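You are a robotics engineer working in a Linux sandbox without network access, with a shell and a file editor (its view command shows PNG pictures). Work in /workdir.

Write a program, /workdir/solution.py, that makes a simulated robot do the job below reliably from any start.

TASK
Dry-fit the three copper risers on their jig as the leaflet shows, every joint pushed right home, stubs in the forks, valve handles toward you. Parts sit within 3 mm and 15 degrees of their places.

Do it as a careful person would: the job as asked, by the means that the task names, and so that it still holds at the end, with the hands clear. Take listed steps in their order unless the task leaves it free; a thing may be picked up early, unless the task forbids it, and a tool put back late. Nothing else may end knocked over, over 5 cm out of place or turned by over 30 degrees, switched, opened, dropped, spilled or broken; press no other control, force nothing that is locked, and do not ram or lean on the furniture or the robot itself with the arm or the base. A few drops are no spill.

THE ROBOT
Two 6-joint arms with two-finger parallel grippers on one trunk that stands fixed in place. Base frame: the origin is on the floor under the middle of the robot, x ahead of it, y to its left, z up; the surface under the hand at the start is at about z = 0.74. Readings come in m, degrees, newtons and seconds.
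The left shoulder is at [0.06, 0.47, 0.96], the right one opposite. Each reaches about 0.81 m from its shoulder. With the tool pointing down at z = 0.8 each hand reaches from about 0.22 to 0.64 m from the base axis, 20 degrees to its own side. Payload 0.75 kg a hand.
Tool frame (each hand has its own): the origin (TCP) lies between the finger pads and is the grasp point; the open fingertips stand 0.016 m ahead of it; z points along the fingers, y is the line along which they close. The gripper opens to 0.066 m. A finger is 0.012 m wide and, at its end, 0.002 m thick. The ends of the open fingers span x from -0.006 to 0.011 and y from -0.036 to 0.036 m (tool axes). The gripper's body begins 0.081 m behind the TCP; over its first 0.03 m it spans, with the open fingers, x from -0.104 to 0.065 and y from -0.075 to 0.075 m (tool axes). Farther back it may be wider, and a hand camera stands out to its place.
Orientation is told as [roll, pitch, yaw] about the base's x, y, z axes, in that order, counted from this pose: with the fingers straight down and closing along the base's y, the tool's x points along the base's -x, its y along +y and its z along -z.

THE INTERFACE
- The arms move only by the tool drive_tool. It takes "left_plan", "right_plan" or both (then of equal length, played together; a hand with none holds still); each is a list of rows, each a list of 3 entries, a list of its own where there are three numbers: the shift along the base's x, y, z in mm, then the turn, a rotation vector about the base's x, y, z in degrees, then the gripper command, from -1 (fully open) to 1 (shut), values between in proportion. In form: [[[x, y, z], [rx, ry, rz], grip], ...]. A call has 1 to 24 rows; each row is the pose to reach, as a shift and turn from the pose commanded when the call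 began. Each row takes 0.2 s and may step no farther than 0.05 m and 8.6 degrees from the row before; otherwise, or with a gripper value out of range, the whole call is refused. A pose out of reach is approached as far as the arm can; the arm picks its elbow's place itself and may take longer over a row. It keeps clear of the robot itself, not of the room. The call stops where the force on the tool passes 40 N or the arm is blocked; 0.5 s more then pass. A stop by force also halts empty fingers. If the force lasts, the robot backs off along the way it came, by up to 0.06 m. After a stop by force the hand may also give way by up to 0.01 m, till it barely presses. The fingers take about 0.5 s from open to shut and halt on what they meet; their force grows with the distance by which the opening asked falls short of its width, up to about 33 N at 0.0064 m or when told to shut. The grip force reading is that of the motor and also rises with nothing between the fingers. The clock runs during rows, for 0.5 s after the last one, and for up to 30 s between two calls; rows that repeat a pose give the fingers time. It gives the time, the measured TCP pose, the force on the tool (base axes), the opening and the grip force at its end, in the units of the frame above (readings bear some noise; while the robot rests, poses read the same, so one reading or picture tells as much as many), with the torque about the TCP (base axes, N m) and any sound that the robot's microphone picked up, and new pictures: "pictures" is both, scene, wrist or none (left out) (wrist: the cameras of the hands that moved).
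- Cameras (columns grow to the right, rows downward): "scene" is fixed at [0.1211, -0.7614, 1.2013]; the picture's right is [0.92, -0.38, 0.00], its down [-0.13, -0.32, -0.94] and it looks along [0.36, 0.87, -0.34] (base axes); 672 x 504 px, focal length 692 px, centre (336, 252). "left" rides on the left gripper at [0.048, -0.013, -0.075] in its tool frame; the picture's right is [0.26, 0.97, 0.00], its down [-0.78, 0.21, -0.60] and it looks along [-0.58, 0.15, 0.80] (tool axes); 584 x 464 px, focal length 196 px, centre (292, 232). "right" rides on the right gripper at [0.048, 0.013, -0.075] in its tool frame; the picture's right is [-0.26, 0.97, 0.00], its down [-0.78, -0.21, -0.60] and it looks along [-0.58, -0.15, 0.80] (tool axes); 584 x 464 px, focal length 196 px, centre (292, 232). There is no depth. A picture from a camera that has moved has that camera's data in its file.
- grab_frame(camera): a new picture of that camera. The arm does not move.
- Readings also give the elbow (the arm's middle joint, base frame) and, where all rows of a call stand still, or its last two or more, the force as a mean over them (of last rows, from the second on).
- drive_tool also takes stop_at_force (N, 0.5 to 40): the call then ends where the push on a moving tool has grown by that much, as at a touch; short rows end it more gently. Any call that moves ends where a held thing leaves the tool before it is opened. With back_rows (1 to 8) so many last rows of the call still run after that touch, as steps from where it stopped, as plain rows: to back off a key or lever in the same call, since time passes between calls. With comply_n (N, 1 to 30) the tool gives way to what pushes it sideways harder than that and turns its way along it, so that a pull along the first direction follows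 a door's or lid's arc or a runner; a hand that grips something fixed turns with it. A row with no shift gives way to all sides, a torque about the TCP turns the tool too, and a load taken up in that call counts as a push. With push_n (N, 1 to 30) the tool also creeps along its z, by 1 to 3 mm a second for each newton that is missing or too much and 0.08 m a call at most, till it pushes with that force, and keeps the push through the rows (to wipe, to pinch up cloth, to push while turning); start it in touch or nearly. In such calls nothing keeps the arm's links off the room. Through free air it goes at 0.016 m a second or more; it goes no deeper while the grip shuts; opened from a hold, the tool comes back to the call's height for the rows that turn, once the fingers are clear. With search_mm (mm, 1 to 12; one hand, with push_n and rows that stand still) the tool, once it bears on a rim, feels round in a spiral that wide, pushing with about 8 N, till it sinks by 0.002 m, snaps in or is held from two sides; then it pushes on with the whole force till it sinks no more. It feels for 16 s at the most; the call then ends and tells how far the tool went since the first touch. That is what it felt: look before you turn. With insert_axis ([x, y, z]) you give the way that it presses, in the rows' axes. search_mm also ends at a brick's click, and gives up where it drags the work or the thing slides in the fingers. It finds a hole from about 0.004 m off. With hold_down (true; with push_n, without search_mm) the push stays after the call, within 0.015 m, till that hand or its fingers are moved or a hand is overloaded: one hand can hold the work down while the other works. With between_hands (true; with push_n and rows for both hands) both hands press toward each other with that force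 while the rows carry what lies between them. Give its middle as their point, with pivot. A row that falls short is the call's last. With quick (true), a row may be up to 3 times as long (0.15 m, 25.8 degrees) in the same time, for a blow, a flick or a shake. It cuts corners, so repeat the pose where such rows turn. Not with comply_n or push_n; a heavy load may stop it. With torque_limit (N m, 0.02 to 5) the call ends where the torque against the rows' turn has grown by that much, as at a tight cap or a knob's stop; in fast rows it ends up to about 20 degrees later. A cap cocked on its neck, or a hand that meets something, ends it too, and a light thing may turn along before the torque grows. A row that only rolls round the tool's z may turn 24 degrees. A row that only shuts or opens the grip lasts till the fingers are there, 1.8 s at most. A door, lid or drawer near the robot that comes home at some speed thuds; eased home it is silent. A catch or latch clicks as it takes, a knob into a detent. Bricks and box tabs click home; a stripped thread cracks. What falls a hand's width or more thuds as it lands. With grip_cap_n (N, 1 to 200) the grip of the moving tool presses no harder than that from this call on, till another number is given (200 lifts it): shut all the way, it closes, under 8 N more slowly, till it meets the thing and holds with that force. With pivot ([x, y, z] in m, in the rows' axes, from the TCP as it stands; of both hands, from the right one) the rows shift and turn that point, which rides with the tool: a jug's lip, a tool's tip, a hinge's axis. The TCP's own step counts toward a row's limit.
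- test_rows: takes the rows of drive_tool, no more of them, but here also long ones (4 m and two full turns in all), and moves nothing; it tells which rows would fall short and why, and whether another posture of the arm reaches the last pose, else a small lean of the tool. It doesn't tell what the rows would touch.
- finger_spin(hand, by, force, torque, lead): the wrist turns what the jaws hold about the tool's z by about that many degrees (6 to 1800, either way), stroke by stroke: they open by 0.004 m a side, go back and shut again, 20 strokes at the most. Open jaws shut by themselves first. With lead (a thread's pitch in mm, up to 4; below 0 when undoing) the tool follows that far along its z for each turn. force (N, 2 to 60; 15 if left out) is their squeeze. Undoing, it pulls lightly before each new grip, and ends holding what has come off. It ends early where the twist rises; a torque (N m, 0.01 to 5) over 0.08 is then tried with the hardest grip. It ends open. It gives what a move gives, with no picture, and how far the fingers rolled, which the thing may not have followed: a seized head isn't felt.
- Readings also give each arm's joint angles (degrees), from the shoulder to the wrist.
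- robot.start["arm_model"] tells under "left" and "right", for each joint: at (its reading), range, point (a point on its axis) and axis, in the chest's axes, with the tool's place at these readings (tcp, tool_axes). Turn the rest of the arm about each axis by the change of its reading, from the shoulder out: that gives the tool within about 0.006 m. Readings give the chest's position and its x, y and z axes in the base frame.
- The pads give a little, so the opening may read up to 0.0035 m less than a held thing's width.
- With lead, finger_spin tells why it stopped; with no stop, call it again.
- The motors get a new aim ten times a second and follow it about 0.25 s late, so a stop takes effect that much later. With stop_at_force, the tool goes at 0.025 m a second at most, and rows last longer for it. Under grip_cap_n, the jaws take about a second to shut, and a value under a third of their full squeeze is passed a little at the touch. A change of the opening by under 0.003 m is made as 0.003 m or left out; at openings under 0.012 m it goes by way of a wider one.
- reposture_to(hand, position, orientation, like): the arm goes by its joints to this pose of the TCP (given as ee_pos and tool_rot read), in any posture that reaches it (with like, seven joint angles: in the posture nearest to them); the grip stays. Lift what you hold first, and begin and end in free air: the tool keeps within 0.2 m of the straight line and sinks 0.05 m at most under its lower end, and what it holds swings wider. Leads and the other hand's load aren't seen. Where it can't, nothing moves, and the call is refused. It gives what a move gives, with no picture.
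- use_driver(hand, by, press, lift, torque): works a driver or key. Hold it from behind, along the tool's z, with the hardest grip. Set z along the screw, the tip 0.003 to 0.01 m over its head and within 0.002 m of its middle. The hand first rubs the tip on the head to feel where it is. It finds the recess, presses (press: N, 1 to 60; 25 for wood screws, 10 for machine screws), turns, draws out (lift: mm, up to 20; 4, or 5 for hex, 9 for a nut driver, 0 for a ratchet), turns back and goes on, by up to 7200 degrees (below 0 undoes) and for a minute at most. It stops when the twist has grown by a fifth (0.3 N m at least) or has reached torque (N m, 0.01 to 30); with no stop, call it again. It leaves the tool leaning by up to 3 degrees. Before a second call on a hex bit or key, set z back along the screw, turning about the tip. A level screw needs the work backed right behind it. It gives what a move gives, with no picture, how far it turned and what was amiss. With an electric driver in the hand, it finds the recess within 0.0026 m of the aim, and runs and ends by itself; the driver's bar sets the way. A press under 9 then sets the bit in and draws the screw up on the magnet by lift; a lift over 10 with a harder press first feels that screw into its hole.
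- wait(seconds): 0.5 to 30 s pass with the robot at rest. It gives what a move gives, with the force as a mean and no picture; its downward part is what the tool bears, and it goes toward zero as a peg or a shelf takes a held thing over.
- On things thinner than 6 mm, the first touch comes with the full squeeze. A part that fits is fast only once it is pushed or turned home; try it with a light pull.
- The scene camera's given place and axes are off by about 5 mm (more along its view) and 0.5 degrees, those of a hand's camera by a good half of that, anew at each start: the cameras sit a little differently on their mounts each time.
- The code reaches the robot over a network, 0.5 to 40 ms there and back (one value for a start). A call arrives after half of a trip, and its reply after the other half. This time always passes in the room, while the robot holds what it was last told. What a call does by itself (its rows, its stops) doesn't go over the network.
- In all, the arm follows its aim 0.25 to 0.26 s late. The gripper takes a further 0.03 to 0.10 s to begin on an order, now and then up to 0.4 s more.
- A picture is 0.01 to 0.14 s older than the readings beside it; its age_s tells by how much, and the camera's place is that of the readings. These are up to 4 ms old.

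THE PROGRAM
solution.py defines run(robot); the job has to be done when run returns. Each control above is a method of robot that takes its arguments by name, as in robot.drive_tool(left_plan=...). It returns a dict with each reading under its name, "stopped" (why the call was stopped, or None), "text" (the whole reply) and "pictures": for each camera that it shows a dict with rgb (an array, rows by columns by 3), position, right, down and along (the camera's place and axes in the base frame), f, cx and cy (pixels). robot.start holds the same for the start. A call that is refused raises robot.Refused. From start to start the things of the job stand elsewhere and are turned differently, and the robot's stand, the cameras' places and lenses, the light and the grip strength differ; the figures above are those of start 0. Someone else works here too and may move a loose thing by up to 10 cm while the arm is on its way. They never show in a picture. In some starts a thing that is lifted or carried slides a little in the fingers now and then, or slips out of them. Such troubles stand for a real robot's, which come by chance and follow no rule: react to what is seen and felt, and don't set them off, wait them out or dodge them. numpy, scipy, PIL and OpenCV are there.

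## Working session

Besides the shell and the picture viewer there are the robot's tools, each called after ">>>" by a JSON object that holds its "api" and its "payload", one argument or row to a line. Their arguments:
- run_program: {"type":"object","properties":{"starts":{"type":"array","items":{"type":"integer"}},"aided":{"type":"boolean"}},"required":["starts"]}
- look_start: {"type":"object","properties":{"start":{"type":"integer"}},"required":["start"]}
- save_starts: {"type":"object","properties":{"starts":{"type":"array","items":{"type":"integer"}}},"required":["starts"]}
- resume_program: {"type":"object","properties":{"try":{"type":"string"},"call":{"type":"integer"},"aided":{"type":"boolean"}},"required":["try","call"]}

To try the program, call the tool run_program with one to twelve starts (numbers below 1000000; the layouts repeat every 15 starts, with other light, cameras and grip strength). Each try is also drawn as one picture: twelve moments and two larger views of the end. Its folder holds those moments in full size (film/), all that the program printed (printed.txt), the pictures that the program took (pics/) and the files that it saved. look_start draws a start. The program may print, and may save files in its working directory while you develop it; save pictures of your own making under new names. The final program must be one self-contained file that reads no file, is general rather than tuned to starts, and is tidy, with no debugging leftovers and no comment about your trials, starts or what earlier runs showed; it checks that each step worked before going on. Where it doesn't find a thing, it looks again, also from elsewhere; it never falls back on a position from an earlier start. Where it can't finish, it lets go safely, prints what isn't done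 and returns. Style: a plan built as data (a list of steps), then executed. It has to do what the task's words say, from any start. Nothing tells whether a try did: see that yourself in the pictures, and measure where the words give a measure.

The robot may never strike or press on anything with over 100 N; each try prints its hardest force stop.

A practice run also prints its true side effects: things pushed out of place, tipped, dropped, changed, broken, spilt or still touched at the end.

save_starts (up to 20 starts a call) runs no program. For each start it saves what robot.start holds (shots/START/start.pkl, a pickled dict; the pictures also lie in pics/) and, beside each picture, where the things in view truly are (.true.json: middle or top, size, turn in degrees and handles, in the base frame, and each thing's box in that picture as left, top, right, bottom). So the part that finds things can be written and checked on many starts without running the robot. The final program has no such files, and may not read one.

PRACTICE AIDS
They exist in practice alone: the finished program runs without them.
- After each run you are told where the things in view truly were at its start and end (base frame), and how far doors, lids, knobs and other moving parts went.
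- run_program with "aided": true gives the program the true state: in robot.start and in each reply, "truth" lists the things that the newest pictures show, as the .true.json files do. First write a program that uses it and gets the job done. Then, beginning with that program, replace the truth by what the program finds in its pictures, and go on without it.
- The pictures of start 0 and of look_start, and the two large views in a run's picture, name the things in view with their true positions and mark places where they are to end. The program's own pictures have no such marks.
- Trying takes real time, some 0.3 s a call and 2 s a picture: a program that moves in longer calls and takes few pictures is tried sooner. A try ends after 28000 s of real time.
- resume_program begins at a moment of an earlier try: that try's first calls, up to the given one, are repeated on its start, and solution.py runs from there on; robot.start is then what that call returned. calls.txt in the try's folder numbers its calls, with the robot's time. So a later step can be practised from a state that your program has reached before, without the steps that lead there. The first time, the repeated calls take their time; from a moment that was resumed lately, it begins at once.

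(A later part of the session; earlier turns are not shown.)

View /workdir/shots/4/pics/000_scene.png

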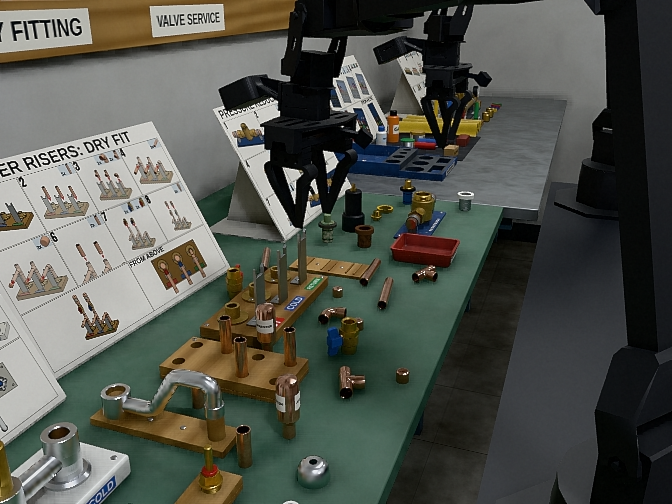

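```bash
cd /workdir && ls && wc -l src/*.py && cat src/a_base.py src/b_shapes.py src/c_arms.py
```

```text
build.py
dev
pics
runs
shots
solution.py
src
start0
tmp
   166 src/a_base.py
   371 src/b_shapes.py
   233 src/c_arms.py
   163 src/d_vision.py
   214 src/e_survey.py
   189 src/f_plan.py
   278 src/g_job.py
   388 src/h_work.py
  2002 total
"""Dry-fits the three copper risers on their jig.

Both hands first photograph the bench. The pictures calibrate the arms and give the places of the jig, the
leaflet and the parts. Then the steps in PLAN are done in turn: one hand brings a part to its joint, the other
hand's camera measures part and joint, and the part is eased in, pushed home and checked in new pictures.

Lengths are in metres and angles in radians, except in the tables of shapes (mm) and where a name says degrees.
"""
import itertools
from collections import Counter, namedtuple
from functools import cache, cached_property

import cv2
import numpy as np
from scipy.linalg import block_diag
from scipy.ndimage import uniform_filter1d
from scipy.sparse.csgraph import dijkstra
from scipy.spatial import ConvexHull
from scipy.spatial.transform import Rotation

MM, DEG = 1e-3, np.pi / 180
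X, Y, Z = np.eye(3)
RNG = np.random.default_rng(0)


class Trouble(Exception):
    """A step did not work out."""


class Missing(Trouble):
    """The map has no part of a kind that is needed."""


class NoWay(Trouble):
    """An arm finds no clear way to its goal."""


class Unjoined(Trouble):
    """A part has not entered its joint."""


class Lost(Trouble):
    """A part is not where the map has it."""

    def __init__(self, part):
        super().__init__(f"a {part.name} is not where it was")
        self.part = part


# ---------------------------------------------------------------- frames

def norm(v):
    return np.linalg.norm(v, axis=-1)


def unit(v):
    return v / np.maximum(norm(v), 1e-12)[..., None]


def turn(axis, angle):
    """Rotation matrices about a coordinate axis (0, 1 or 2)."""
    c, s = np.cos(angle), np.sin(angle)
    i, j = (axis + 1) % 3, (axis + 2) % 3
    R = np.zeros(np.shape(angle) + (3, 3))
    R[..., axis, axis], R[..., i, i], R[..., j, j], R[..., j, i], R[..., i, j] = 1, c, c, s, -s
    return R


def from_rotvec(w):
    return Rotation.from_rotvec(w).as_matrix()


def to_rotvec(R):
    return Rotation.from_matrix(R).as_rotvec()


def frame(R=np.eye(3), p=(0, 0, 0)):
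    T = np.zeros(np.broadcast_shapes(np.shape(R)[:-2], np.shape(p)[:-1]) + (4, 4))
    T[..., :3, :3], T[..., :3, 3], T[..., 3, 3] = R, p, 1
    return T


def shift(p):
    return frame(p=p)


def inv(T):
    R = np.swapaxes(T[..., :3, :3], -1, -2)
    return frame(R, -(R @ T[..., :3, 3:])[..., 0])


def apply(T, points):
    return np.asarray(points) @ T[:3, :3].T + T[:3, 3]


def placed(T, points):
    """Points carried by frames, one frame to each point."""
    return (T[..., :3, :3] @ np.asarray(points)[..., None])[..., 0] + T[..., :3, 3]


def twisted(T, x):
    """T shifted by x[:3] and turned about its own origin by x[3:]."""
    return frame(from_rotvec(x[3:]) @ T[:3, :3], T[:3, 3] + x[:3])


def twist_between(A, B):
    return np.r_[B[:3, 3] - A[:3, 3], to_rotvec(B[:3, :3] @ A[:3, :3].T)]


def angle_between(a, b):
    return np.arccos(np.clip((unit(a) * unit(b)).sum(-1), -1, 1))


def swing(a, b):
    """The least rotation that takes direction a to direction b."""
    return from_rotvec(unit(np.cross(a, b)) * angle_between(a, b)[..., None])


def grid(*axes):
    return [a.ravel() for a in np.meshgrid(*axes, indexing="ij")]


def leaning(azimuth, tilt, roll):
    """Tool axes that lean from straight down toward an azimuth. Roll 0 has the camera under the fingers."""
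    return turn(2, azimuth) @ turn(1, -tilt) @ np.diag([-1.0, 1, -1]) @ turn(2, roll)


# ---------------------------------------------------------------- arm kinematics

UPPER, FORE, HAND, CRANK = np.hypot(0.3, 0.06), 0.3, 0.1997, np.arctan2(0.06, 0.3)
TOOL_AXES = turn(1, np.pi / 2)
LOWEST = np.radians([-120, -80, 20, -171, 12, -171])
HIGHEST = np.radians([120, 69.5, 165, 171, 120, 171])


def chain(shoulder, q):
    """Tool frame, and a point and the direction of each joint's axis."""
    q = np.moveaxis(q, -1, 0)
    waist = turn(2, q[0])
    elbow = shoulder + (waist @ turn(1, q[1] + CRANK))[..., 2] * UPPER
    fore = waist @ turn(1, q[1] + q[2] - np.pi / 2) @ turn(0, q[3])
    wrist = elbow + fore[..., 0] * FORE
    hand = fore @ turn(1, q[4]) @ turn(0, q[5])
    base = shoulder + 0 * elbow
    points = np.stack([base, base, elbow, wrist, wrist, wrist], -2)
    axes = np.stack([waist[..., 2], waist[..., 1], waist[..., 1], fore[..., 0], fore[..., 1], hand[..., 0]], -2)
    return frame(hand @ TOOL_AXES, wrist + hand[..., 0] * HAND), points, axes


def inverse(shoulder, T):
    """Joint angles for tool frames, with the wrist bent the positive way; NaN out of reach."""
    w = T[..., :3, 3] - T[..., :3, 2] * HAND - shoulder
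    cosine = (norm(w) ** 2 - UPPER ** 2 - FORE ** 2) / (2 * UPPER * FORE)
    bend = np.arccos(np.where(np.abs(cosine) < 1, cosine, np.nan))
    waist = np.arctan2(w[..., 1], w[..., 0])
    lift = np.arctan2(norm(w[..., :2]), w[..., 2]) - np.arctan2(FORE * np.sin(bend), UPPER + FORE * cosine)
    M = turn(1, np.pi / 2 - lift - bend) @ turn(2, -waist) @ T[..., :3, :3] @ TOOL_AXES.T
    return np.stack([waist, lift - CRANK, bend + CRANK, np.arctan2(M[..., 1, 0], -M[..., 2, 0]),
                     np.arccos(M[..., 0, 0].clip(-1, 1)), np.arctan2(M[..., 0, 1], M[..., 0, 2])], -1)


def strain(q):
    """How awkward postures are: 0 well inside the joints' ranges, infinite outside."""
    room = np.nan_to_num(np.minimum(q - LOWEST, HIGHEST - q), nan=-1) / DEG
    cost = (np.clip(1 - room / [20, 15, 30, 15, 15, 15], 0, 1) ** 2).sum(-1)
    return np.where(room.min(-1) > 0, cost, np.inf)


# ---------------------------------------------------------------- solids
# A solid tells its distance from points, whether it hides them, its surface, and its outline as seen from an eye.

GLINT = 0.2 * MM  # polished sides mirror what lies behind them, and so look this much thinner


class Rod:
    """A cylinder from a to b. `lines` names its visible edges: s sides, a and b rims, A and B bores."""

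    def __init__(self, a, b, diameter, lines="sab", bore=0):
        self.a, self.b, self.lines = np.array(a) * MM, np.array(b) * MM, lines
        self.radius, self.bore, self.length = diameter * MM / 2, bore * MM / 2, norm(self.b - self.a)
        self.axis = unit(self.b - self.a)
        self.across = np.linalg.svd(self.axis[None])[2][1:]
        self.corners = np.vstack([end + self.radius * self.ring(1, 0.4) for end in (self.a, self.b)])

    def ring(self, radius, step):
        t = np.linspace(0, 2 * np.pi, max(8, int(2 * np.pi * radius / step)), endpoint=False)
        return np.c_[np.cos(t), np.sin(t)] @ self.across

    def surface(self, step):
        ring = self.ring(self.radius, step)
        return np.vstack([c + self.radius * ring for c in np.linspace(self.a, self.b, int(self.length / step) + 2)]
                         + [c + self.radius / 2 * ring[::2] for c in (self.a, self.b)])

    def distance(self, points):
        d = points - self.a
        along = d @ self.axis
        side = np.sqrt(np.maximum(np.einsum("ij,ij->i", d, d) - along ** 2, 0)) - self.radius
        end = np.abs(along - self.length / 2) - self.length / 2
        return np.minimum(np.maximum(side, end), 0) + np.sqrt(np.maximum(side, 0) ** 2 + np.maximum(end, 0) ** 2)

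    def hides(self, points, eye, grow):
        o, d = points - self.a, eye - points
        o_along, d_along = o @ self.axis, d @ self.axis + 1e-12
        o, d = o - o_along[..., None] * self.axis, d - d_along[..., None] * self.axis
        a, b, c = (d * d).sum(-1) + 1e-15, (o * d).sum(-1), (o * o).sum(-1) - (self.radius + grow) ** 2
        root = np.sqrt(np.maximum(b * b - a * c, 0))
        t0, t1 = (-grow - o_along) / d_along, (self.length + grow - o_along) / d_along
        enter = np.maximum((-b - root) / a, np.minimum(t0, t1))
        leave = np.minimum((-b + root) / a, np.maximum(t0, t1))
        return np.maximum(enter, 0) < np.minimum(leave, 1)

    def outline(self, eye, step):
        """Pairs of points on the edges and the edges' directions there."""
        toward = eye - self.a - (eye - self.a) @ self.axis * self.axis
        if "s" in self.lines and norm(toward) > 1.2 * self.radius:
            c, toward = self.radius / norm(toward), unit(toward)
            n = max(2, int(self.length / step))
            spine = self.a + np.outer((np.arange(n) + 0.5) / n, self.b - self.a)
            for sign in (1, -1):
                out = c * toward + sign * np.sqrt(1 - c * c) * np.cross(self.axis, toward)
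                yield spine + (self.radius - GLINT) * out, np.tile(self.axis, (n, 1))
        for key in self.lines.replace("s", ""):
            radius = self.radius if key.islower() else self.bore
            ring = self.ring(radius, step)
            yield (self.a if key in "aA" else self.b) + radius * ring, np.cross(self.axis, ring)


class Hull:
    """The convex hull of some corners. It shows its sharp edges and its silhouette."""

    def __init__(self, corners, lines=True, sharp=40 * DEG):
        self.corners, self.lines = np.array(corners, float) * MM, lines
        hull = ConvexHull(self.corners)
        self.planes, self.faces = np.unique(hull.equations.round(7), axis=0), self.corners[hull.simplices]
        folds = [(np.delete(hull.simplices[i], k), (i, j)) for i, others in enumerate(hull.neighbors)
                 for k, j in enumerate(others) if i < j and hull.equations[i, :3] @ hull.equations[j, :3] < 0.999]
        ends, sides = np.moveaxis(folds, 1, 0)
        self.edges, self.sides = self.corners[ends], hull.equations[sides]
        self.sharp = angle_between(self.sides[:, 0, :3], self.sides[:, 1, :3]) > sharp

    def surface(self, step):
        u, v = grid(*[np.linspace(0, 1, int(2 * np.ptp(self.corners, axis=0).max() / step) + 2)] * 2)
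        points = np.vstack([self.corners] + [np.linspace(a, b, 60) for a, b in self.edges]
                           + [np.c_[u, v, 1 - u - v][u + v <= 1] @ face for face in self.faces])
        return points[np.unique((points / step).round(), axis=0, return_index=True)[1]]

    def distance(self, points):
        return (self.planes[:, :3] @ points.T + self.planes[:, 3:]).max(0)

    def hides(self, points, eye, grow):
        height = points @ self.planes[:, :3].T + self.planes[:, 3] - grow
        slope = (eye - points) @ self.planes[:, :3].T + 1e-12
        t = -height / slope
        return np.where(slope < 0, t, 0).max(-1).clip(0) < np.where(slope > 0, t, 1).min(-1).clip(max=1)

    def outline(self, eye, step):
        for a, b in self.edges[self.sharp | ((self.sides @ np.r_[eye, 1]).prod(1) < 0)] if self.lines else ():
            n = round(norm(b - a) / step)
            if n:
                yield a + np.outer((np.arange(n) + 0.5) / n, b - a), np.tile(unit(b - a), (n, 1))


def box(xs, ys, zs, lines=True):
    return Hull(list(itertools.product(xs, ys, zs)), lines)


def cushion(xs, ys, zs, radius):
    """A box with rounded edges."""
    inner = np.array(list(itertools.product(*[(low + radius, high - radius) for low, high in (xs, ys, zs)])))
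    ball = unit(np.array([d for d in itertools.product((-1.0, 0, 1), repeat=3) if 0 < np.count_nonzero(d) < 3]))
    return Hull((inner[:, None] + radius * ball).reshape(-1, 3), sharp=np.pi)


def upright(z0, z1, diameter, lines="sab", bore=0):
    return Rod((0, 0, z0), (0, 0, z1), diameter, lines, bore)


def lathe(profile, sides=16):
    """A smooth solid through rings given as (height, diameter)."""
    return Hull([turn(2, 2 * np.pi * i / sides) @ (0, d / 2, z) for z, d in profile for i in range(sides)], sharp=55 * DEG)


class Shape:
    """A union of solids. When it moves, points `step` mm apart stand for it and keep `pad` mm of extra room."""

    def __init__(self, *solids, step=4, pad=0):
        self.solids, self.step, self.pad = solids, step * MM, pad * MM
        corners = np.vstack([s.corners for s in solids])
        self.middle, self.half = (corners.min(0) + corners.max(0)) / 2, np.ptp(corners, axis=0) / 2

    @cached_property
    def skin(self):
        points = np.vstack([s.surface(self.step) for s in self.solids])
        return points[self.distance(points) > -0.5 * MM]

    @cached_property
    def bunches(self):
        bunches = [self.skin]
        while len(bunches[0]) > 20:
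            bunches = [half for b in bunches for half in np.array_split(b[b[:, np.ptp(b, axis=0).argmax()].argsort()], 2)]
        return np.array([np.resize(b, (20, 3)) for b in bunches])

    def distance(self, points):
        return np.min([s.distance(points) for s in self.solids], axis=0)

    def hides(self, T, points, eye, grow):
        back = inv(T)
        points, eye = apply(back, points), apply(back, eye)
        near = norm(np.cross(self.middle - eye, unit(points - eye))) < norm(self.half) + 3 * MM
        if near.any():
            eye = np.broadcast_to(eye, points.shape)[near]
            near[near] = np.any([s.hides(points[near], eye, grow) for s in self.solids], axis=0)
        return near

    def outline(self, T, eye, step):
        eye = apply(inv(T), eye)
        points, directions = zip(*[line for s in self.solids for line in s.outline(eye, step)])
        return apply(T, np.vstack(points)), np.vstack(directions) @ T[:3, :3].T


class Thing:
    """A shape at a place."""

    def __init__(self, name, shape, T):
        self.name, self.shape, self.T = name, shape, T

    @property
    def middle(self):
        return apply(self.T, self.shape.middle)


def clearance(movers, things, enough):
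    """How far, up to `enough`, shapes stay from the things. `movers` pairs each shape with its frames."""
    frames = np.stack([T for _, T in movers], 1)
    if len(frames) > 300:
        return np.concatenate([clearance([(shape, T[batch]) for shape, T in movers], things, enough)
                               for batch in np.array_split(np.arange(len(frames)), len(frames) // 150)])
    owner = np.repeat(np.arange(len(movers)), [len(shape.bunches) for shape, _ in movers])
    bunches, pads = np.vstack([shape.bunches for shape, _ in movers]), np.array([s.pad for s, _ in movers])[owner]
    radii = norm(bunches - bunches.mean(1, keepdims=True)).max(1) + pads
    centres = np.hstack([shape.bunches.mean(1) @ np.swapaxes(T[:, :3, :3], 1, 2) + T[:, None, :3, 3] for shape, T in movers])
    room = np.full(len(frames), enough)
    for thing in things if len(frames) else ():
        back, shape = inv(thing.T), thing.shape
        local = apply(back, centres.reshape(-1, 3)).reshape(centres.shape)
        x, y, z = np.moveaxis(np.abs(local - shape.middle) - shape.half, -1, 0)
        i, k = np.nonzero((np.maximum(np.maximum(x, y), z) - radii < room[:, None]) & (room[:, None] > -5 * MM))
        if len(i):
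            close = shape.distance(local[i, k]) - radii[k] < room[i]
< truncated lines 370-508 >
..., (-33.6, 2.9, 17))]
    return Kind([upright(0, 14, 21.8, "sa"), upright(14, 27.8, 26, "sa"), lathe([(27.8, 29), (36.2, 29)], 6),
                 upright(36.2, 49, 21.8, "sbB", 19.3), cushion((-34, -15.5), (-7, 7), (17.5, 31.5), 1.5), Hull(wing, sharp=np.pi)],
                on_axis((7, 43), 21.8) + on_axis([20], 25.5) + [(np.array([-29, 0, 38]), Z, 5.8, 180)],
                [STANDING, FLAT, FLAT.T], None, False)


def arrester():
    return Kind([upright(0, 23, 15.7, "sa"), lathe([(22, 15), (26, 26.2), (71.2, 26.2), (76, 22.4), (78.5, 12.2), (79.3, 5)], 20)],
                on_axis((33, 42, 51, 60, 66), 26), [STANDING, LYING])


JIG = Shape(box((-80, 35), (-120, 120), (-BOARD, 0)), *[Rod((0, y, 0), (0, y, 4), 48, "b") for y in RISERS.values()],
            *[box((-50, -46), y + np.array(ys), zs) for y in RISERS.values()
              for ys, zs in (((-14, 14), (0, 79)), ((-14, -9), (79, 93)), ((9, 14), (79, 93)))])
FLANGE = Shape(upright(4, COLLAR, 22.3, "sbB", 16))
FLANGES = {riser: shift(np.array([0, y, 25 - LEG if riser == "return" else 0]) * MM) for riser, y in RISERS.items()}
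DEPTHS = {"medium tube": 11.7, "cap": 13.7}
TOPS = {"flange": COLLAR, "medium tube": 65, "long tube": 95, "short tube": 45, "tee": 50, "red valve": 49, "blue valve": 49}
BRANCHES = {"tee": 25, "elbow": LEG}
KINDS = {
    "medium tube": tube(65, [STANDING, LYING]), "long tube": tube(95, [LYING]),
    "short tube": tube(45, [STANDING, LYING]), "tee": tee(), "elbow": elbow(),
    "cap": Kind([upright(0, 14.5, SLEEVE)], on_axis((8, 11), SLEEVE), [STANDING, LYING]),
    "red valve": valve(), "blue valve": valve(), "arrester": arrester(),
}


def depth(part):
    """How deep a part goes into its joint, by its name."""
    return DEPTHS.get(part, SOCKET) * MM


def outlet(base, part):
    """Where a part sits when it is home, in the frame of the one that takes it (both by name)."""
    if part == "long tube":
        return frame(turn(1, -np.pi / 2), np.array([SOCKET - BRANCHES[base], 0, BRANCHES[base]]) * MM)
    return shift((TOPS[base] * MM - depth(part)) * Z)


# What stands fixed round the jig, in the jig's frame: the bench, the tube rack and cradle, and the next stations.
BENCH_HEIGHT = 0.74
BENCH = Shape(box((-312, 500), (-900, 900), (-60, -BOARD), False))
RACK = Shape(box((-155, 32), (152, 239), (-BOARD, 10)))
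RACK_HOLES = shift(np.array([(x, y, -12.5) for x in (-137, -89, -41, 7) for y in (172, 218)]) * MM)
CRADLE = Shape(box((-125, 13), (-218, -160), (-BOARD, -12)))
NEIGHBOURS = [Shape(box(xs, ys, (-BOARD, top), False)) for xs, ys, top in (
    ((-136, -10), (304, 357), 78), ((-10, 50), (304, 357), 28), ((-58, 58), (400, 700), 150), ((-180, -128), (380, 700), 60),
    ((-258, -222), (332, 700), 10), ((-270, -148), (-362, -260), 14), ((-98, 18), (-340, -302), 40), ((-200, 60), (-700, -380), 110))]
PLINTH = Shape(box((-300, 205), (-700, 700), (0, 840), False))


# ---------------------------------------------------------------- driving soft joints

STIFFNESS = np.array([95.0, 265, 300, 67, 120, 30])
FRICTION = np.radians([0.26, 0.09, 0.36, 0.08, 0.06, 0.27])
GEAR_LOSS = np.array([0, 0.53, 0, 0, 0, 0])
MOMENTS = (4.8, 2.7, 0.57)
NUDGE = np.radians([0, 0, 0, 0, 0, 2.0])
PARK = np.radians([0, -20, 100, 0, 80, 0])


class Arm:
    """One arm. `q` is where its joints truly stand, `aim` what the robot has been told, as it counts them."""

    def __init__(self, name, reading):
        self.name, self.sign = name, 1 if name == "right" else -1
        self.shoulder = np.array([0.06, -0.47 * self.sign, 0.96])
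        self.offset, self.mount, self.excess = np.zeros((3, 6))
        self.opening, self.held, self.grip, self.grasp, self.bias = OPEN, None, None, None, np.eye(4)
        self.read(reading)
        self.aim = self.counted - self.sag(self.counted) + 0.4 * GEAR_LOSS * np.abs(self.sag(self.counted))
        picture = reading["pictures"][name]
        axes = Rotation.from_matrix(np.array([picture[key] for key in ("right", "down", "along")]).T).as_matrix()
        self.lens = inv(self.read_pose) @ frame(axes, picture["position"])

    def read(self, reading):
        def get(key):
            return np.array(reading[f"{self.name}_{key}"], float)

        coarse = np.radians(get("joint angles"))[[0, 1, 3, 4, 5, 6]] * [self.sign, 1, 1, self.sign, 1, self.sign]
        R = Rotation.from_euler("xyz", get("tool_rot"), degrees=True).as_matrix() @ leaning(0, 0, 0)
        self.read_pose = frame(R, get("ee_pos"))
        self.counted = coarse
        J = self.jacobian(coarse) / np.array([0.1 * MM] * 3 + [0.04 * DEG] * 3)[:, None]
        miss = twist_between(self.pose(coarse), self.read_pose) / np.array([0.1 * MM] * 3 + [0.04 * DEG] * 3)
        self.counted = coarse + np.linalg.solve(J.T @ J + np.eye(6) / (0.04 * DEG) ** 2, J.T @ miss)
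        self.width = float(get("width"))
        if self.held:
            self.held.T = self.pose() @ self.grip

    @property
    def q(self):
        return self.counted + self.offset

    def holds(self):
        """Whether the jaws still stand as wide as the part they took."""
        return bool(self.held) and abs(self.width + MM - self.held.shape.grasps.width[self.grasp]) < 3.5 * MM

    def pose(self, q=None):
        return chain(self.shoulder, self.q if q is None else q)[0]

    def camera(self, q=None):
        return self.pose(q) @ twisted(self.lens, self.mount)

    def movers(self, q, opening, load=True):
        """The shapes of forearm, gripper and load, with their frames in the postures q."""
        T, points, axes = chain(self.shoulder, q)
        along, across = axes[..., 3, :], axes[..., 4, :]
        forearm = frame(np.stack([along, across, np.cross(along, across)], -1), points[..., 3, :])
        return hand(T, opening) + [(FOREARM, forearm)] + ([(self.held.shape, T @ self.grip)] if load and self.held else [])

    def things(self, q=None):
        return [Thing(self.name, shape, T) for shape, T in self.movers(self.q if q is None else q, self.width, False)]

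    def solve(self, T):
        return inverse(self.shoulder, T)

    def jacobian(self, q, point=(0, 0, 0)):
        T, points, axes = chain(self.shoulder, q)
        return np.vstack([np.cross(axes, apply(T, point) - points).T, axes.T])

    def sag(self, q):
        """How far the arm's weight bends each joint."""
        T, points, axes = chain(self.shoulder, q)
        links = (points[..., 2, :] - points[..., 1, :], points[..., 3, :] - points[..., 2, :], T[..., :3, 2])
        return sum(moment * (axes * np.cross(unit(link), -Z)[..., None, :]).sum(-1) * (np.arange(6) < joints)
                   for link, moment, joints in zip(links, MOMENTS, (2, 3, 6))) / STIFFNESS

    def friction(self, q):
        """How far each joint's aim has to lead it before it moves."""
        return FRICTION + GEAR_LOSS * np.abs(self.sag(q))

    def line(self, T):
        """Postures along the straight line to the tool frame T."""
        A = self.pose()
        x = twist_between(A, T)
        n = int(max(norm(x[:3]) / (8 * MM), norm(x[3:]) / (4 * DEG))) + 1
        path = self.solve(np.array([twisted(A, x * (i + 1) / n) for i in range(n)]))
        if not np.abs(np.diff(np.vstack([self.q, path]), axis=0)).max() < 45 * DEG:
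            raise Trouble(f"the {self.name} arm cannot follow a straight line there")
        return path

    def trim(self, start, T, point, axis, slack):
        """A posture close by that puts a point of the tool as T does. Stiff joints stay put where they can."""
        across = np.eye(3) - np.outer(axis, axis)
        W = block_diag(across / (0.25 * MM) + np.outer(axis, axis) / slack, (across + 0.25 * np.outer(axis, axis)) / DEG)
        options = []
        for moving in itertools.product((False, True), repeat=3):
            q, use = start.copy(), np.array(moving + (True,) * 3)
            for _ in range(3):
                A = self.pose(q)
                miss = W @ np.r_[apply(T, point) - apply(A, point), twist_between(A, T)[3:]]
                J = (W @ self.jacobian(q, point))[:, use]
                damping = 1 / (8 * DEG) ** 2
                step = np.linalg.solve(J.T @ J + damping * np.eye(use.sum()), J.T @ miss + damping * (start - q)[use])
                q[use] += step
            options.append((((miss - J @ step) ** 2).sum() + np.dot(moving, (1, 1, 2.5)), q))
        return min(options, key=lambda option: option[0])[1]

    def paced(self, path, pace):
        """Postures along a path, one for each row, that ease in and out."""
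        knots = np.vstack([self.q, path])
        count = (np.abs(np.diff(knots, axis=0)).max(1) / (2 * DEG)).astype(int) + 1
        fine = np.vstack([knots[:1]] + [np.linspace(a, b, n + 1)[1:] for a, b, n in zip(knots, knots[1:], count)])
        T = self.pose(fine)
        steps = np.max([norm(np.diff(T[:, :3, 3], axis=0)) / pace,
                        norm(to_rotvec(T[1:, :3, :3] @ np.swapaxes(T[:-1, :3, :3], 1, 2))) / min(7 * DEG, pace / 0.15),
                        np.abs(np.diff(fine, axis=0)).max(1) / (10 * DEG)], axis=0)
        s = np.r_[0, np.cumsum(steps + 1e-9)]
        n = int(s[-1] + min(s[-1], 1)) + 1
        speed = np.minimum(np.minimum(np.arange(1, n + 1) / 1.5, np.arange(n, 0, -1) / 2.5), 1)
        at = np.cumsum(speed) / speed.sum() * s[-1]
        return np.stack([np.interp(at, s, column) for column in fine.T], 1)

    def schedule(self, path, pace, push=None):
        """Aims that make the joints follow a path against their friction, and then exert a push or come to ease."""
        rows, slow = self.paced(path, pace), pace < 20 * MM
        driven = np.abs(rows - self.q).max(0) > 0.02 * DEG
        self.excess *= np.exp(-np.abs(rows - self.q).max() / (30 * DEG))
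        lead = self.aim + self.sag(self.counted) - self.counted
        ease, friction, aims = np.where(driven, -self.excess, lead), self.friction(rows[-1]), []
        if push is not None:
            ease = ease + self.jacobian(rows[-1], push[1])[:3].T @ push[0] / STIFFNESS

        def add(q, way, rate, until=np.inf):
            nonlocal lead
            while True:
                gap = ease + friction * way * driven - lead
                lead = lead + gap / max(1, np.abs(gap).max() / rate)
                aims.append(q - self.offset - self.sag(q - self.offset) + lead)
                if np.abs(gap).max() - rate <= until:
                    return

        way = np.sign(rows[0] - self.q)
        if slow and driven[1:3].any():
            add(self.q, way, 0.5 * DEG, 0.2 * DEG)
        for before, q in zip([self.q, *rows], rows):
            way = np.where(np.abs(q - before) > 1e-5, np.sign(q - before), way)
            add(q, way, 0.8 * DEG)
        if driven[:3].any():
            add(rows[-1], way, 0.5 * DEG, 0)
        if push is None:
            for nudge in (1, -1, 0):
                add(rows[-1], 0, 0.35 * DEG)
                aims[-1] += slow * nudge * NUDGE
        return np.array(aims), driven

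    def stir(self, q, point, axis, radii):
        """Changes of aim that circle a point of the tool round an axis, by the joints that move easily."""
        J, ease = self.jacobian(q, point), np.array([0.25, 0, 0, 1, 1, 1])
        A = np.vstack([np.linalg.svd(axis[None])[2][1:] @ J[:3], 0.3 * axis @ J[:3], 0.02 * J[3:]]) * ease
        phase = np.arange(len(radii)) + RNG.uniform(0, 2 * np.pi)
        circle = np.c_[np.cos(phase), np.sin(phase)] * np.array(radii)[:, None] * MM
        changes = ease * (np.linalg.solve(A.T @ A + 0.015 ** 2 * np.eye(6), A.T)[:, :2] @ circle.T).T
        return changes + (ease > 0) * np.clip(3 * np.diff(changes, axis=0, prepend=0), -FRICTION, FRICTION)


class Body:
    """Both arms, and the calls that move them."""

    def __init__(self, robot):
        self.robot = robot
        self.left, self.right = self.arms = [Arm(name, robot.start) for name in ("left", "right")]

    def other(self, arm):
        return self.left if arm is self.right else self.right

    def play(self, aims):
        """Send rows of aims to the robot."""
        count = max(map(len, aims.values()))
        for first in range(0, count, 24):
            plans, ends = {}, {}
            for arm, rows in aims.items():
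                rows = rows[np.minimum(np.arange(first, min(first + 24, count)), len(rows) - 1)]
                ends[arm], twists = rows[-1].copy(), [twist_between(arm.pose(arm.aim), T) for T in arm.pose(rows)]
                plans[arm.name + "_plan"] = [[(x[:3] / MM).tolist(), (x[3:] / DEG).tolist(), 1 - 2 * arm.opening / OPEN]
                                             for x in twists]
            try:
                reply = self.robot.drive_tool(**plans)
            except self.robot.Refused as refusal:
                raise Trouble(f"the robot refuses a move ({refusal})") from None
            for arm in self.arms:
                arm.aim = ends.get(arm, arm.aim)
                arm.read(reply)
            stop = reply["stopped"] or next((key for key in reply if "out of reach" in key), None)
            if stop:
                for arm in aims:
                    arm.aim = arm.counted - (0 if "measured one" in stop else arm.sag(arm.counted))
                raise Trouble(stop)

    def move(self, paths, pace=30 * MM, free=True):
        """Follow joint paths at `pace` per row. Moves through free air teach how far the joints overshoot their goals."""
        plans = {arm: arm.schedule(path, pace) for arm, path in paths.items()}
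        self.play({arm: aims for arm, (aims, _) in plans.items()})
        for arm, path in paths.items() if free else ():
            arm.excess += 0.35 * plans[arm][1] * np.clip(arm.q - np.atleast_2d(path)[-1], -0.6 * DEG, 0.6 * DEG)

    def slide(self, arm, T, pace=12 * MM, free=True):
        self.move({arm: arm.line(T)}, pace, free)

    def settle(self, arm, T, point, axis, within, slack):
        """Trim the arm till a point of the tool is where T puts it, `within` across an axis and `slack` along it."""
        for _ in range(4):
            miss, askew = apply(T, point) - apply(arm.pose(), point), norm(twist_between(arm.pose(), T)[3:])
            if norm(np.cross(miss, axis)) < within and abs(miss @ axis) < slack and askew < 3 * DEG:
                return
            self.move({arm: arm.trim(arm.q, T, point, axis, slack)}, 4 * MM)

    def push(self, arm, T, axis, force, radii=()):
        """Move the held part against an axis to where the tool frame T puts it, add a force, then stir it."""
        tip = arm.grip[:3, 3]
        end = arm.trim(arm.q, T, tip, axis, 0.5 * MM)
        aims = arm.schedule([end], 2.5 * MM, (-force * axis, tip))[0]
        self.play({arm: np.vstack([aims, aims[-1] + arm.stir(end, tip, axis, (*radii, 0))])})

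    def ease(self, arm):
        """Take the load off the joints where they stand."""
        self.play({arm: np.linspace(arm.aim, arm.counted - arm.sag(arm.counted), 4)[1:]})

    def set_jaws(self, arm, opening):
        arm.opening = opening
        self.play({arm: np.tile(arm.aim, (2, 1))})
```

```bash
cd /workdir && cat src/h_work.py
```

```text
# ---------------------------------------------------------------- handling parts

class Handler(Planner):
    """Takes loose parts and sets them down."""

    def sights(self, arm, part):
        """Correct a resting part's place by a look from close by. Tells whether it is there."""
        view = self.look(arm)
        share = fit([view], opaque(self.things()), {part: on_bench(part, 3)}, shaky=(0.01, 0.01))[part]
        _, redness, warmth = view.tones[view.covered([part]) * view.unscreened > 0].T
        return share > 0.35 and np.mean((redness < -0.15) & (warmth > -0.25)) < 0.25

    def approach(self, arm, visit):
        self.park(self.other(arm))
        self.set_jaws(arm, visit.opening)
        self.go(arm, arm.solve(visit.tool @ shift(-BACK_OFF * Z)))

    def grip(self, arm, part, grasp, tool):
        """Shut the jaws on a part and check its width."""
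        self.slide(arm, tool)
        self.settle(arm, tool, np.zeros(3), tool[:3, 2], 1.2 * MM, 1.5 * MM)
        self.set_jaws(arm, 0)
        if not -4.5 * MM < arm.width - part.shape.grasps.width[grasp] < 2.5 * MM:
            self.let_go(arm, part.shape.grasps.width[grasp])
            raise Lost(part)
        arm.held, arm.grasp, arm.grip, arm.bias = part, grasp, inv(part.shape.grasps.tool[grasp]), np.eye(4)

    def let_go(self, arm, width=0):
        self.ease(arm)
        arm.held = None
        self.set_jaws(arm, min(max(arm.width + 2 * MM, width) + GAPE, OPEN))
        self.slide(arm, arm.pose() @ shift(-BACK_OFF * Z))

    def take(self, part, move):
        arm, visit = move.arm, move.visits[0]
        part.T = visit.pose
        self.approach(arm, visit)
        if not self.sights(arm, part):
            if part not in self.confirmed:
                raise Lost(part)
            part.T = visit.pose
        self.grip(arm, part, move.grasp, part.T @ inv(visit.pose) @ visit.tool)
        self.slide(arm, shift(visit.way[-1]) @ arm.pose())

    def in_grip(self, arm, doubt):
        """The spread of a held part."""
        tool = arm.pose()
        return spread(tool[:3, :3], np.multiply((2, 1, 2), doubt), np.multiply((2, 3, 2), doubt), tool[:3, 3] - arm.held.T[:3, 3])

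    def set_down(self, arm, visit):
        """Lower the held part till it bears lightly on the bench, and leave it there."""
        part, tool = arm.held, visit.pose @ inv(arm.grip)
        self.go(arm, arm.solve(shift(visit.way[-1]) @ tool))
        self.slide(arm, shift(5 * MM * Z) @ tool)
        self.push(arm, shift(-min(lowest((inv(self.bench) @ tool)[None], 0)[0], 2.5 * MM) * Z) @ tool, Z, 1.5)
        rest = shift((part.middle - apply(visit.pose, part.shape.middle)) * (1, 1, 0)) @ visit.pose
        self.let_go(arm)
        part.T = rest

    def stow(self, arm):
        """Set the held part down anywhere, as it is held."""
        merit = np.where(np.arange(len(arm.held.shape.grasps)) == arm.grasp, 0, np.inf)
        moves = [move for stage in self.stages(arm.held) if (move := choose_grasp([arm], [stage], merit))]
        if not moves:
            raise Trouble(f"there is no place to set the {arm.held.name} down")
        self.set_down(arm, min(moves, key=lambda move: move.cost).visits[0])

    def unblocked(self, part, move):
        """The part and its move, or those of a part that has to be moved out of the way first."""
        chosen, visits = [part], list(move.visits)
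        while blockers := [thing for visit in move.visits for thing in visit.blockers if thing not in chosen]:
            clearing = self.staging(blockers[0], self.last_use(blockers[0]), shunned=visits)
            if not clearing:
                break
            part, move = blockers[0], clearing
            chosen, visits = chosen + [part], visits + move.visits
        return part, move

    def carry(self, part, move):
        self.take(part, move)
        self.set_down(move.arm, move.visits[1])

    def fetch(self, step):
        """Get a part for a step into a hand, held as the joint needs it. Gives the hand's move."""
        for _ in range(8):
            wanted, move, direct = self.next_move(step)
            part, move = self.unblocked(wanted, move)
            if direct and part is wanted:
                self.take(part, move)
                return move
            self.carry(part, move)
        raise Trouble(f"the {step.part} does not come to hand")

    def make_room(self):
        """Move the parts that the risers would shut in to where they stay in reach."""
        for wanted in [part for part in self.loose if self.crowds_jig(part)]:
            while self.crowds_jig(wanted) and self.shut_in(wanted) and (move := self.staging(wanted, self.last_use(wanted))):
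                self.carry(*self.unblocked(wanted, move))


# ---------------------------------------------------------------- making joints

GAP, FORK, ROUNDS = 4 * MM, 48 * MM, 30
STIR = (0.5, 0.7, 0.7, 0.7, 0.5)
SPIRAL = (*np.linspace(0.5, 2.2, 13), 1.6, 0.8)


def apart(T, seat):
    """How far a part's end is out from its seat, and how far aside."""
    x, y, z = (inv(seat) @ T)[:3, 3]
    return z, np.hypot(x, y)


def shows_bore(view, T):
    """Whether a picture shows a stub's dark bore where a cap at T has its face."""
    face, side = (view.pixels(apply(T, ring(radius * MM, z * MM))) for radius, z in ((2, 14), (6, 4)))
    return (unit(view.eye - T[:3, 3]) @ T[:3, 2] > 0.25 and sample(view.unscreened, face).all()
            and sample(view.rgb, face).mean() < 0.22 * sample(view.rgb, side).mean())


class Fitter(Handler):
    """Joins a held part to its riser under the other hand's camera."""

    def side_view(self, arm, place, eyes, things, screens, nearest, slant=0.15):
        """Bring a camera to where it sees a joint from the side, across the lines of sight from other eyes."""
        probes = apply(place, np.vstack([ring(9 * MM, z * MM) for z in (6, 24)]))
        sights = unit(np.reshape(eyes, (-1, 3)) - probes.mean(0))
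        self.go(arm, *viewpoints(arm, probes, things, screens, lambda way: 4 * (way @ place[:3, 2] - slant) ** 2
                                 + 4 * ((way @ sights.T) ** 2).sum(1), (nearest, 0.3)))

    def watch(self, arm, step, visit, spent=()):
        """Post the other hand's camera at a joint, clear of all that the holding hand is to do there."""
        part, seat = arm.held, visit.pose
        tool = seat @ inv(arm.grip)
        stops = [arm.things(arm.solve(T)) for T in (shift(visit.way[1]) @ tool, tool, tool @ shift(-BACK_OFF * Z))]
        self.side_view(self.other(arm), seat, [apply(tool, EYE), *spent],
                       self.things() + sum(stops, arm.things()) + [Thing(part.name, part.shape, seat)],
                       opaque(self.things(part, self.mounted[step.below])) + stops[0], 0.09)

    def on_riser(self, key, doubt):
        """Put a mounted part at its place, to be fitted from there. Gives its spread, with `doubt` along x, y and z."""
        part = self.mounted[key]
        part.T = self.places[key]
        if part.name == "flange":
            return spread(np.eye(3), 0.3, 0.2)
        spin = 0.1 if part.shape.spins_freely(part.T) else 4
        return spread(np.eye(3), doubt, (2, 3, spin), part.middle - part.T[:3, 3])

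    def measure(self, arm, step, pose, doubt):
        """Fit the held part and the one that takes it in both cameras. Gives the seat, as the holding arm counts it."""
        part, base = arm.held, self.mounted[step.below]
        views = [self.look(arm), self.look(self.other(arm))]
        loose = {base: self.on_riser(step.below, (3.5 if is_level(pose) else 1.5, 1.5, 1)), part: self.in_grip(arm, doubt)}
        believed = views[0].T
        views[0].T = twisted(believed, 0.6 * twist_between(believed, inv(arm.bias) @ believed))
        part.T = views[0].T @ inv(believed) @ part.T
        shares = fit(views, opaque(self.things()), loose, [thing for thing in self.landmarks if thing is not base])
        arm.bias = believed @ inv(views[0].T)
        part.T = arm.bias @ part.T
        arm.grip = inv(arm.pose()) @ part.T
        if min(shares.values()) < 0.3:
            return None
        mouth, axis = apply(base.T @ outlet(step.base, step.part), depth(step.part) * Z), pose[:3, 2]
        if step.part == "long tube":
            fork = apply(self.places[step.riser, "flange"], -FORK * X)
            axis = unit(unit((fork - mouth) * (1, 1, 0)) + 2 * DEG * Z)
        elif step.part == "cap":
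            axis = base.T[:3, 2]
        return arm.bias @ frame(swing(pose[:3, 2], axis) @ pose[:3, :3], mouth - depth(step.part) * axis)

    def hover(self, arm, seat, out, lift=0):
        """Hold the part so far out from its seat."""
        T = shift(lift * Z) @ seat @ shift(out * Z) @ inv(arm.grip)
        if norm(twist_between(arm.pose(), T) / np.repeat((10 * MM, 4 * DEG), 3)) > 1:
            self.slide(arm, T, 6 * MM)
        self.settle(arm, T, arm.grip[:3, 3], seat[:3, 2], 1.2 * MM, 2 * MM)

    def advance(self, arm, seat, out, force, radii=()):
        """Push the held part on till it is so far out from its seat. Tells how far out it is."""
        self.push(arm, seat @ shift(out * Z) @ inv(arm.grip), seat[:3, 2], force, radii)
        return apart(arm.held.T, seat)[0]

    def peck(self, arm, seat, firm):
        """Try the part in the mouth; on a firm mouth, feel round for it. Tells whether it seems to have gone in."""
        mouth = depth(arm.held.name)
        self.hover(arm, seat, mouth + GAP)
        out = self.advance(arm, seat, mouth - (2 if firm else 6 if is_level(seat) else 4.5) * MM, 0.5)
        if firm and out > mouth - 2.5 * MM:
            out = self.advance(arm, seat, mouth - 2 * MM, 2.5, SPIRAL)
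        return out < mouth - 2.5 * MM

    def press_home(self, arm, seat, place):
        """Push an entered part, and all before it, to the bottom of their sockets; then hold it at ease where it belongs."""
        seat = seat @ shift(min(apart(place, seat)[0] + MM, 0) * Z)
        if is_level(seat):
            self.advance(arm, seat, -2 * MM, 2)
            self.advance(arm, seat, -4 * MM, 4, STIR)
            out = -MM
        else:
            if self.advance(arm, seat, MM, 2, STIR) < 6 * MM:
                self.advance(arm, seat, -0.5 * MM, 5, STIR)
            out = apart(arm.held.T, seat)[0]
        self.slide(arm, seat @ shift(out * Z) @ inv(arm.grip), 4 * MM, free=False)

    def join(self, arm, step, visit, doubt):
        """Measure and act by turns till the held part is pressed home. When that drags on, watch from elsewhere."""
        mouth, rest, spent, stale, pressed = depth(step.part), None, [], 0, False
        self.watch(arm, step, visit)
        for _ in range(ROUNDS):
            seat = self.measure(arm, step, visit.pose, doubt)
            if seat is None:
                doubt, stale = 3, stale + 4
            else:
                (out, aside), doubt, stale = apart(arm.held.T, seat), 1, stale + 1
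                if out < mouth - 2.5 * MM and aside < 3.5 * MM:
                    if pressed and out < 1.5 * MM:
                        return
                    self.press_home(arm, seat if rest is None else rest, visit.pose)
                    pressed, stale = True, stale - (not pressed)
                elif out < mouth + MM:
                    self.hover(arm, seat if rest is None else rest, mouth + GAP)
                elif aside > 2.5 * MM or out > mouth + 2.5 * GAP:
                    if step.part == "long tube" and aside > 10 * MM:
                        self.hover(arm, seat, mouth + GAP, 17 * MM)
                    self.hover(arm, seat, mouth + GAP)
                else:
                    rest, pressed = seat, False
                    any(self.peck(arm, seat, step.base == "flange") for _ in range(1 if is_level(seat) else 3))
            if stale > 6:
                spent, doubt, stale = spent + [self.other(arm).camera()[:3, 3]], 1.5, 0
                self.watch(arm, step, visit, spent)
        raise Trouble(f"the {step} does not go home")

    def withdraw(self, arm, visit):
        """Draw the held part out of its joint, and out of the fork."""
        if apart(arm.held.T, visit.pose)[1] < 15 * MM:
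            for offset in visit.way[1:]:
                self.slide(arm, shift(offset) @ visit.pose @ inv(arm.grip), 6 * MM, free=False)

    def fault(self, step, views):
        """Fit a mounted part and the one that takes it. Tells whether it is gone, or amiss, or else None."""
        part, base, place = self.mounted[step.key], self.mounted[step.below], self.places[step.key]
        loose = {base: self.on_riser(step.below, (1.5, 1.5, 1)), part: self.on_riser(step.key, 1.5 + np.abs(place[:3, 2]))}
        share = fit(views, opaque(self.things()), loose, [thing for thing in self.landmarks if thing is not base])[part]
        if step.part == "cap" and any(shows_bore(view, part.T) for view in views):
            return "gone"
        if share < (0.3 if step.part == "cap" else 0.45):
            part.T = place
            return "amiss"
        turned = 0 if part.shape.round else abs(twist_between(place, part.T)[5])
        if (apart(part.T, base.T @ outlet(step.base, step.part))[0] > 2 * MM or apart(part.T, place)[0] > 2.2 * MM
                or turned > (8 if "valve" in part.name else 4) * DEG):
            return "amiss"
        return None

    def look_over(self, step):
        """New pictures of a mounted part's joint, one from each hand."""
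        views = []
        for arm in self.arms:
            self.park(self.other(arm))
            self.side_view(arm, self.places[step.key], [view.eye for view in views], self.things(),
                           opaque(self.things(self.mounted[step.key], self.mounted[step.below])), 0.12,
                           0.6 if step.part == "cap" and not views else 0.15)
            views.append(self.look(arm))
        return views

    def fasten(self, arm, step, visit, doubt=1.5):
        """Join the held part and let go of it. Tells whether it is seen to sit right.

        When joining fails, a part that may be in its joint is left there. Another is drawn back.
        """
        part, joined = arm.held, True
        try:
            self.join(arm, step, visit, doubt)
        except Trouble as trouble:
            (out, aside), joined = apart(part.T, visit.pose), False
            if arm.holds() and (out > depth(step.part) - 4 * MM or aside > 5 * MM):
                self.withdraw(arm, visit)
                raise Unjoined(trouble) from None
        self.loose.remove(part)
        self.mounted[step.key] = part
        self.let_go(arm)
        return joined and not self.fault(step, [self.look(arm), self.look(self.other(arm))])


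# ---------------------------------------------------------------- the whole job

TRIES = {"survey": 3, "make_room": 4, "mount": 8, "review": 8, "refit": 2}


class Job(Fitter):
    """Works through the agenda. A task may give further tasks, which are done before the rest."""

    def mount(self, step):
        if step.key in self.mounted:
            return [("review", step)]
        move = self.fetch(step)
        arm, visit = move.arm, move.visits[1]
        self.go(arm, arm.solve(shift(visit.way[-1]) @ visit.pose @ inv(arm.grip)))
        return [] if self.fasten(arm, step, visit) else [("review", step)]

    def remount(self, step):
        self.mounted.pop(step.key, None)
        return review_below(step) + [("mount", step), ("review", step)]

    def review(self, step):
        """Look at a mounted part anew. A fault counts when two pairs of pictures show it."""
        faults = []
        while step.key in self.mounted and len(set(faults)) == len(faults):
            faults.append(self.fault(step, self.look_over(step)))
            if not faults[-1]:
                return []
        return [("refit", step)] if faults[-1:] == ["amiss"] else self.remount(step)

    def refit(self, step):
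        """Take hold of a mounted part again and seat it."""
        if step.key not in self.mounted:
            return self.remount(step)
        part = self.mounted[step.key]
        move = choose_grasp(self.arms, [self.target(part, step)], part.shape.joining)
        if not move:
            raise Trouble(f"no hand can get at the {step}")
        arm, visit = move.arm, move.visits[0]
        self.approach(arm, visit)
        try:
            self.grip(arm, part, move.grasp, part.T @ inv(self.places[step.key]) @ visit.tool)
        except Lost:
            return self.remount(step)
        self.loose.append(self.mounted.pop(step.key))
        self.fasten(arm, step, visit, 3)
        return [("review", step)]

    def recover(self, trouble):
        """Empty the hands, and look for the parts whose places are no longer known."""
        lost = [trouble.part] if isinstance(trouble, Lost) and trouble.part in self.loose else []
        for arm in self.arms:
            if arm.held and not arm.holds():
                lost.append(arm.held)
                arm.held = None
        self.loose = [part for part in self.loose if part not in lost]
        for arm in self.arms:
            if arm.held:
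                self.stow(arm)
        if lost or isinstance(trouble, Missing):
            self.search(near=lost[0].middle if lost else None)
            self.confirmed = [part for part in self.loose for old in lost if norm(part.middle - old.middle) < 8 * MM]

    def work(self, agenda):
        """Do the tasks in turn, recovering and trying again when one goes wrong. Gives those that are not done."""
        agenda, tried, skipped, trouble = list(agenda), Counter(), [], None
        while agenda:
            task = action, *steps = agenda[0]
            tried[task] += 1
            if tried[task] > TRIES[action]:
                if action in ("survey", "mount"):
                    break
                del agenda[0]
                skipped += [task] if steps else []
                continue
            try:
                if trouble:
                    self.recover(trouble)
                agenda[:1], trouble = getattr(self, action)(*steps) or [], None
            except Trouble as new:
                print(f"Trouble: {new}.")
                agenda[:0], trouble = review_below(*steps) if isinstance(new, Unjoined) else [], new
        return skipped + agenda

    def leave(self):
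        """Set down what is held, and bring both hands clear of the work."""
        for _ in range(4):
            try:
                self.recover(None)
                return self.park(*self.arms)
            except Trouble as trouble:
                print(f"Trouble: {trouble}.")


def run(robot):
    job = Job(robot)
    undone = job.work(AGENDA)
    job.leave()
    for task in undone:
        print("Not done:", *task)
    if not undone:
        print("All three risers are fitted and checked.")
```

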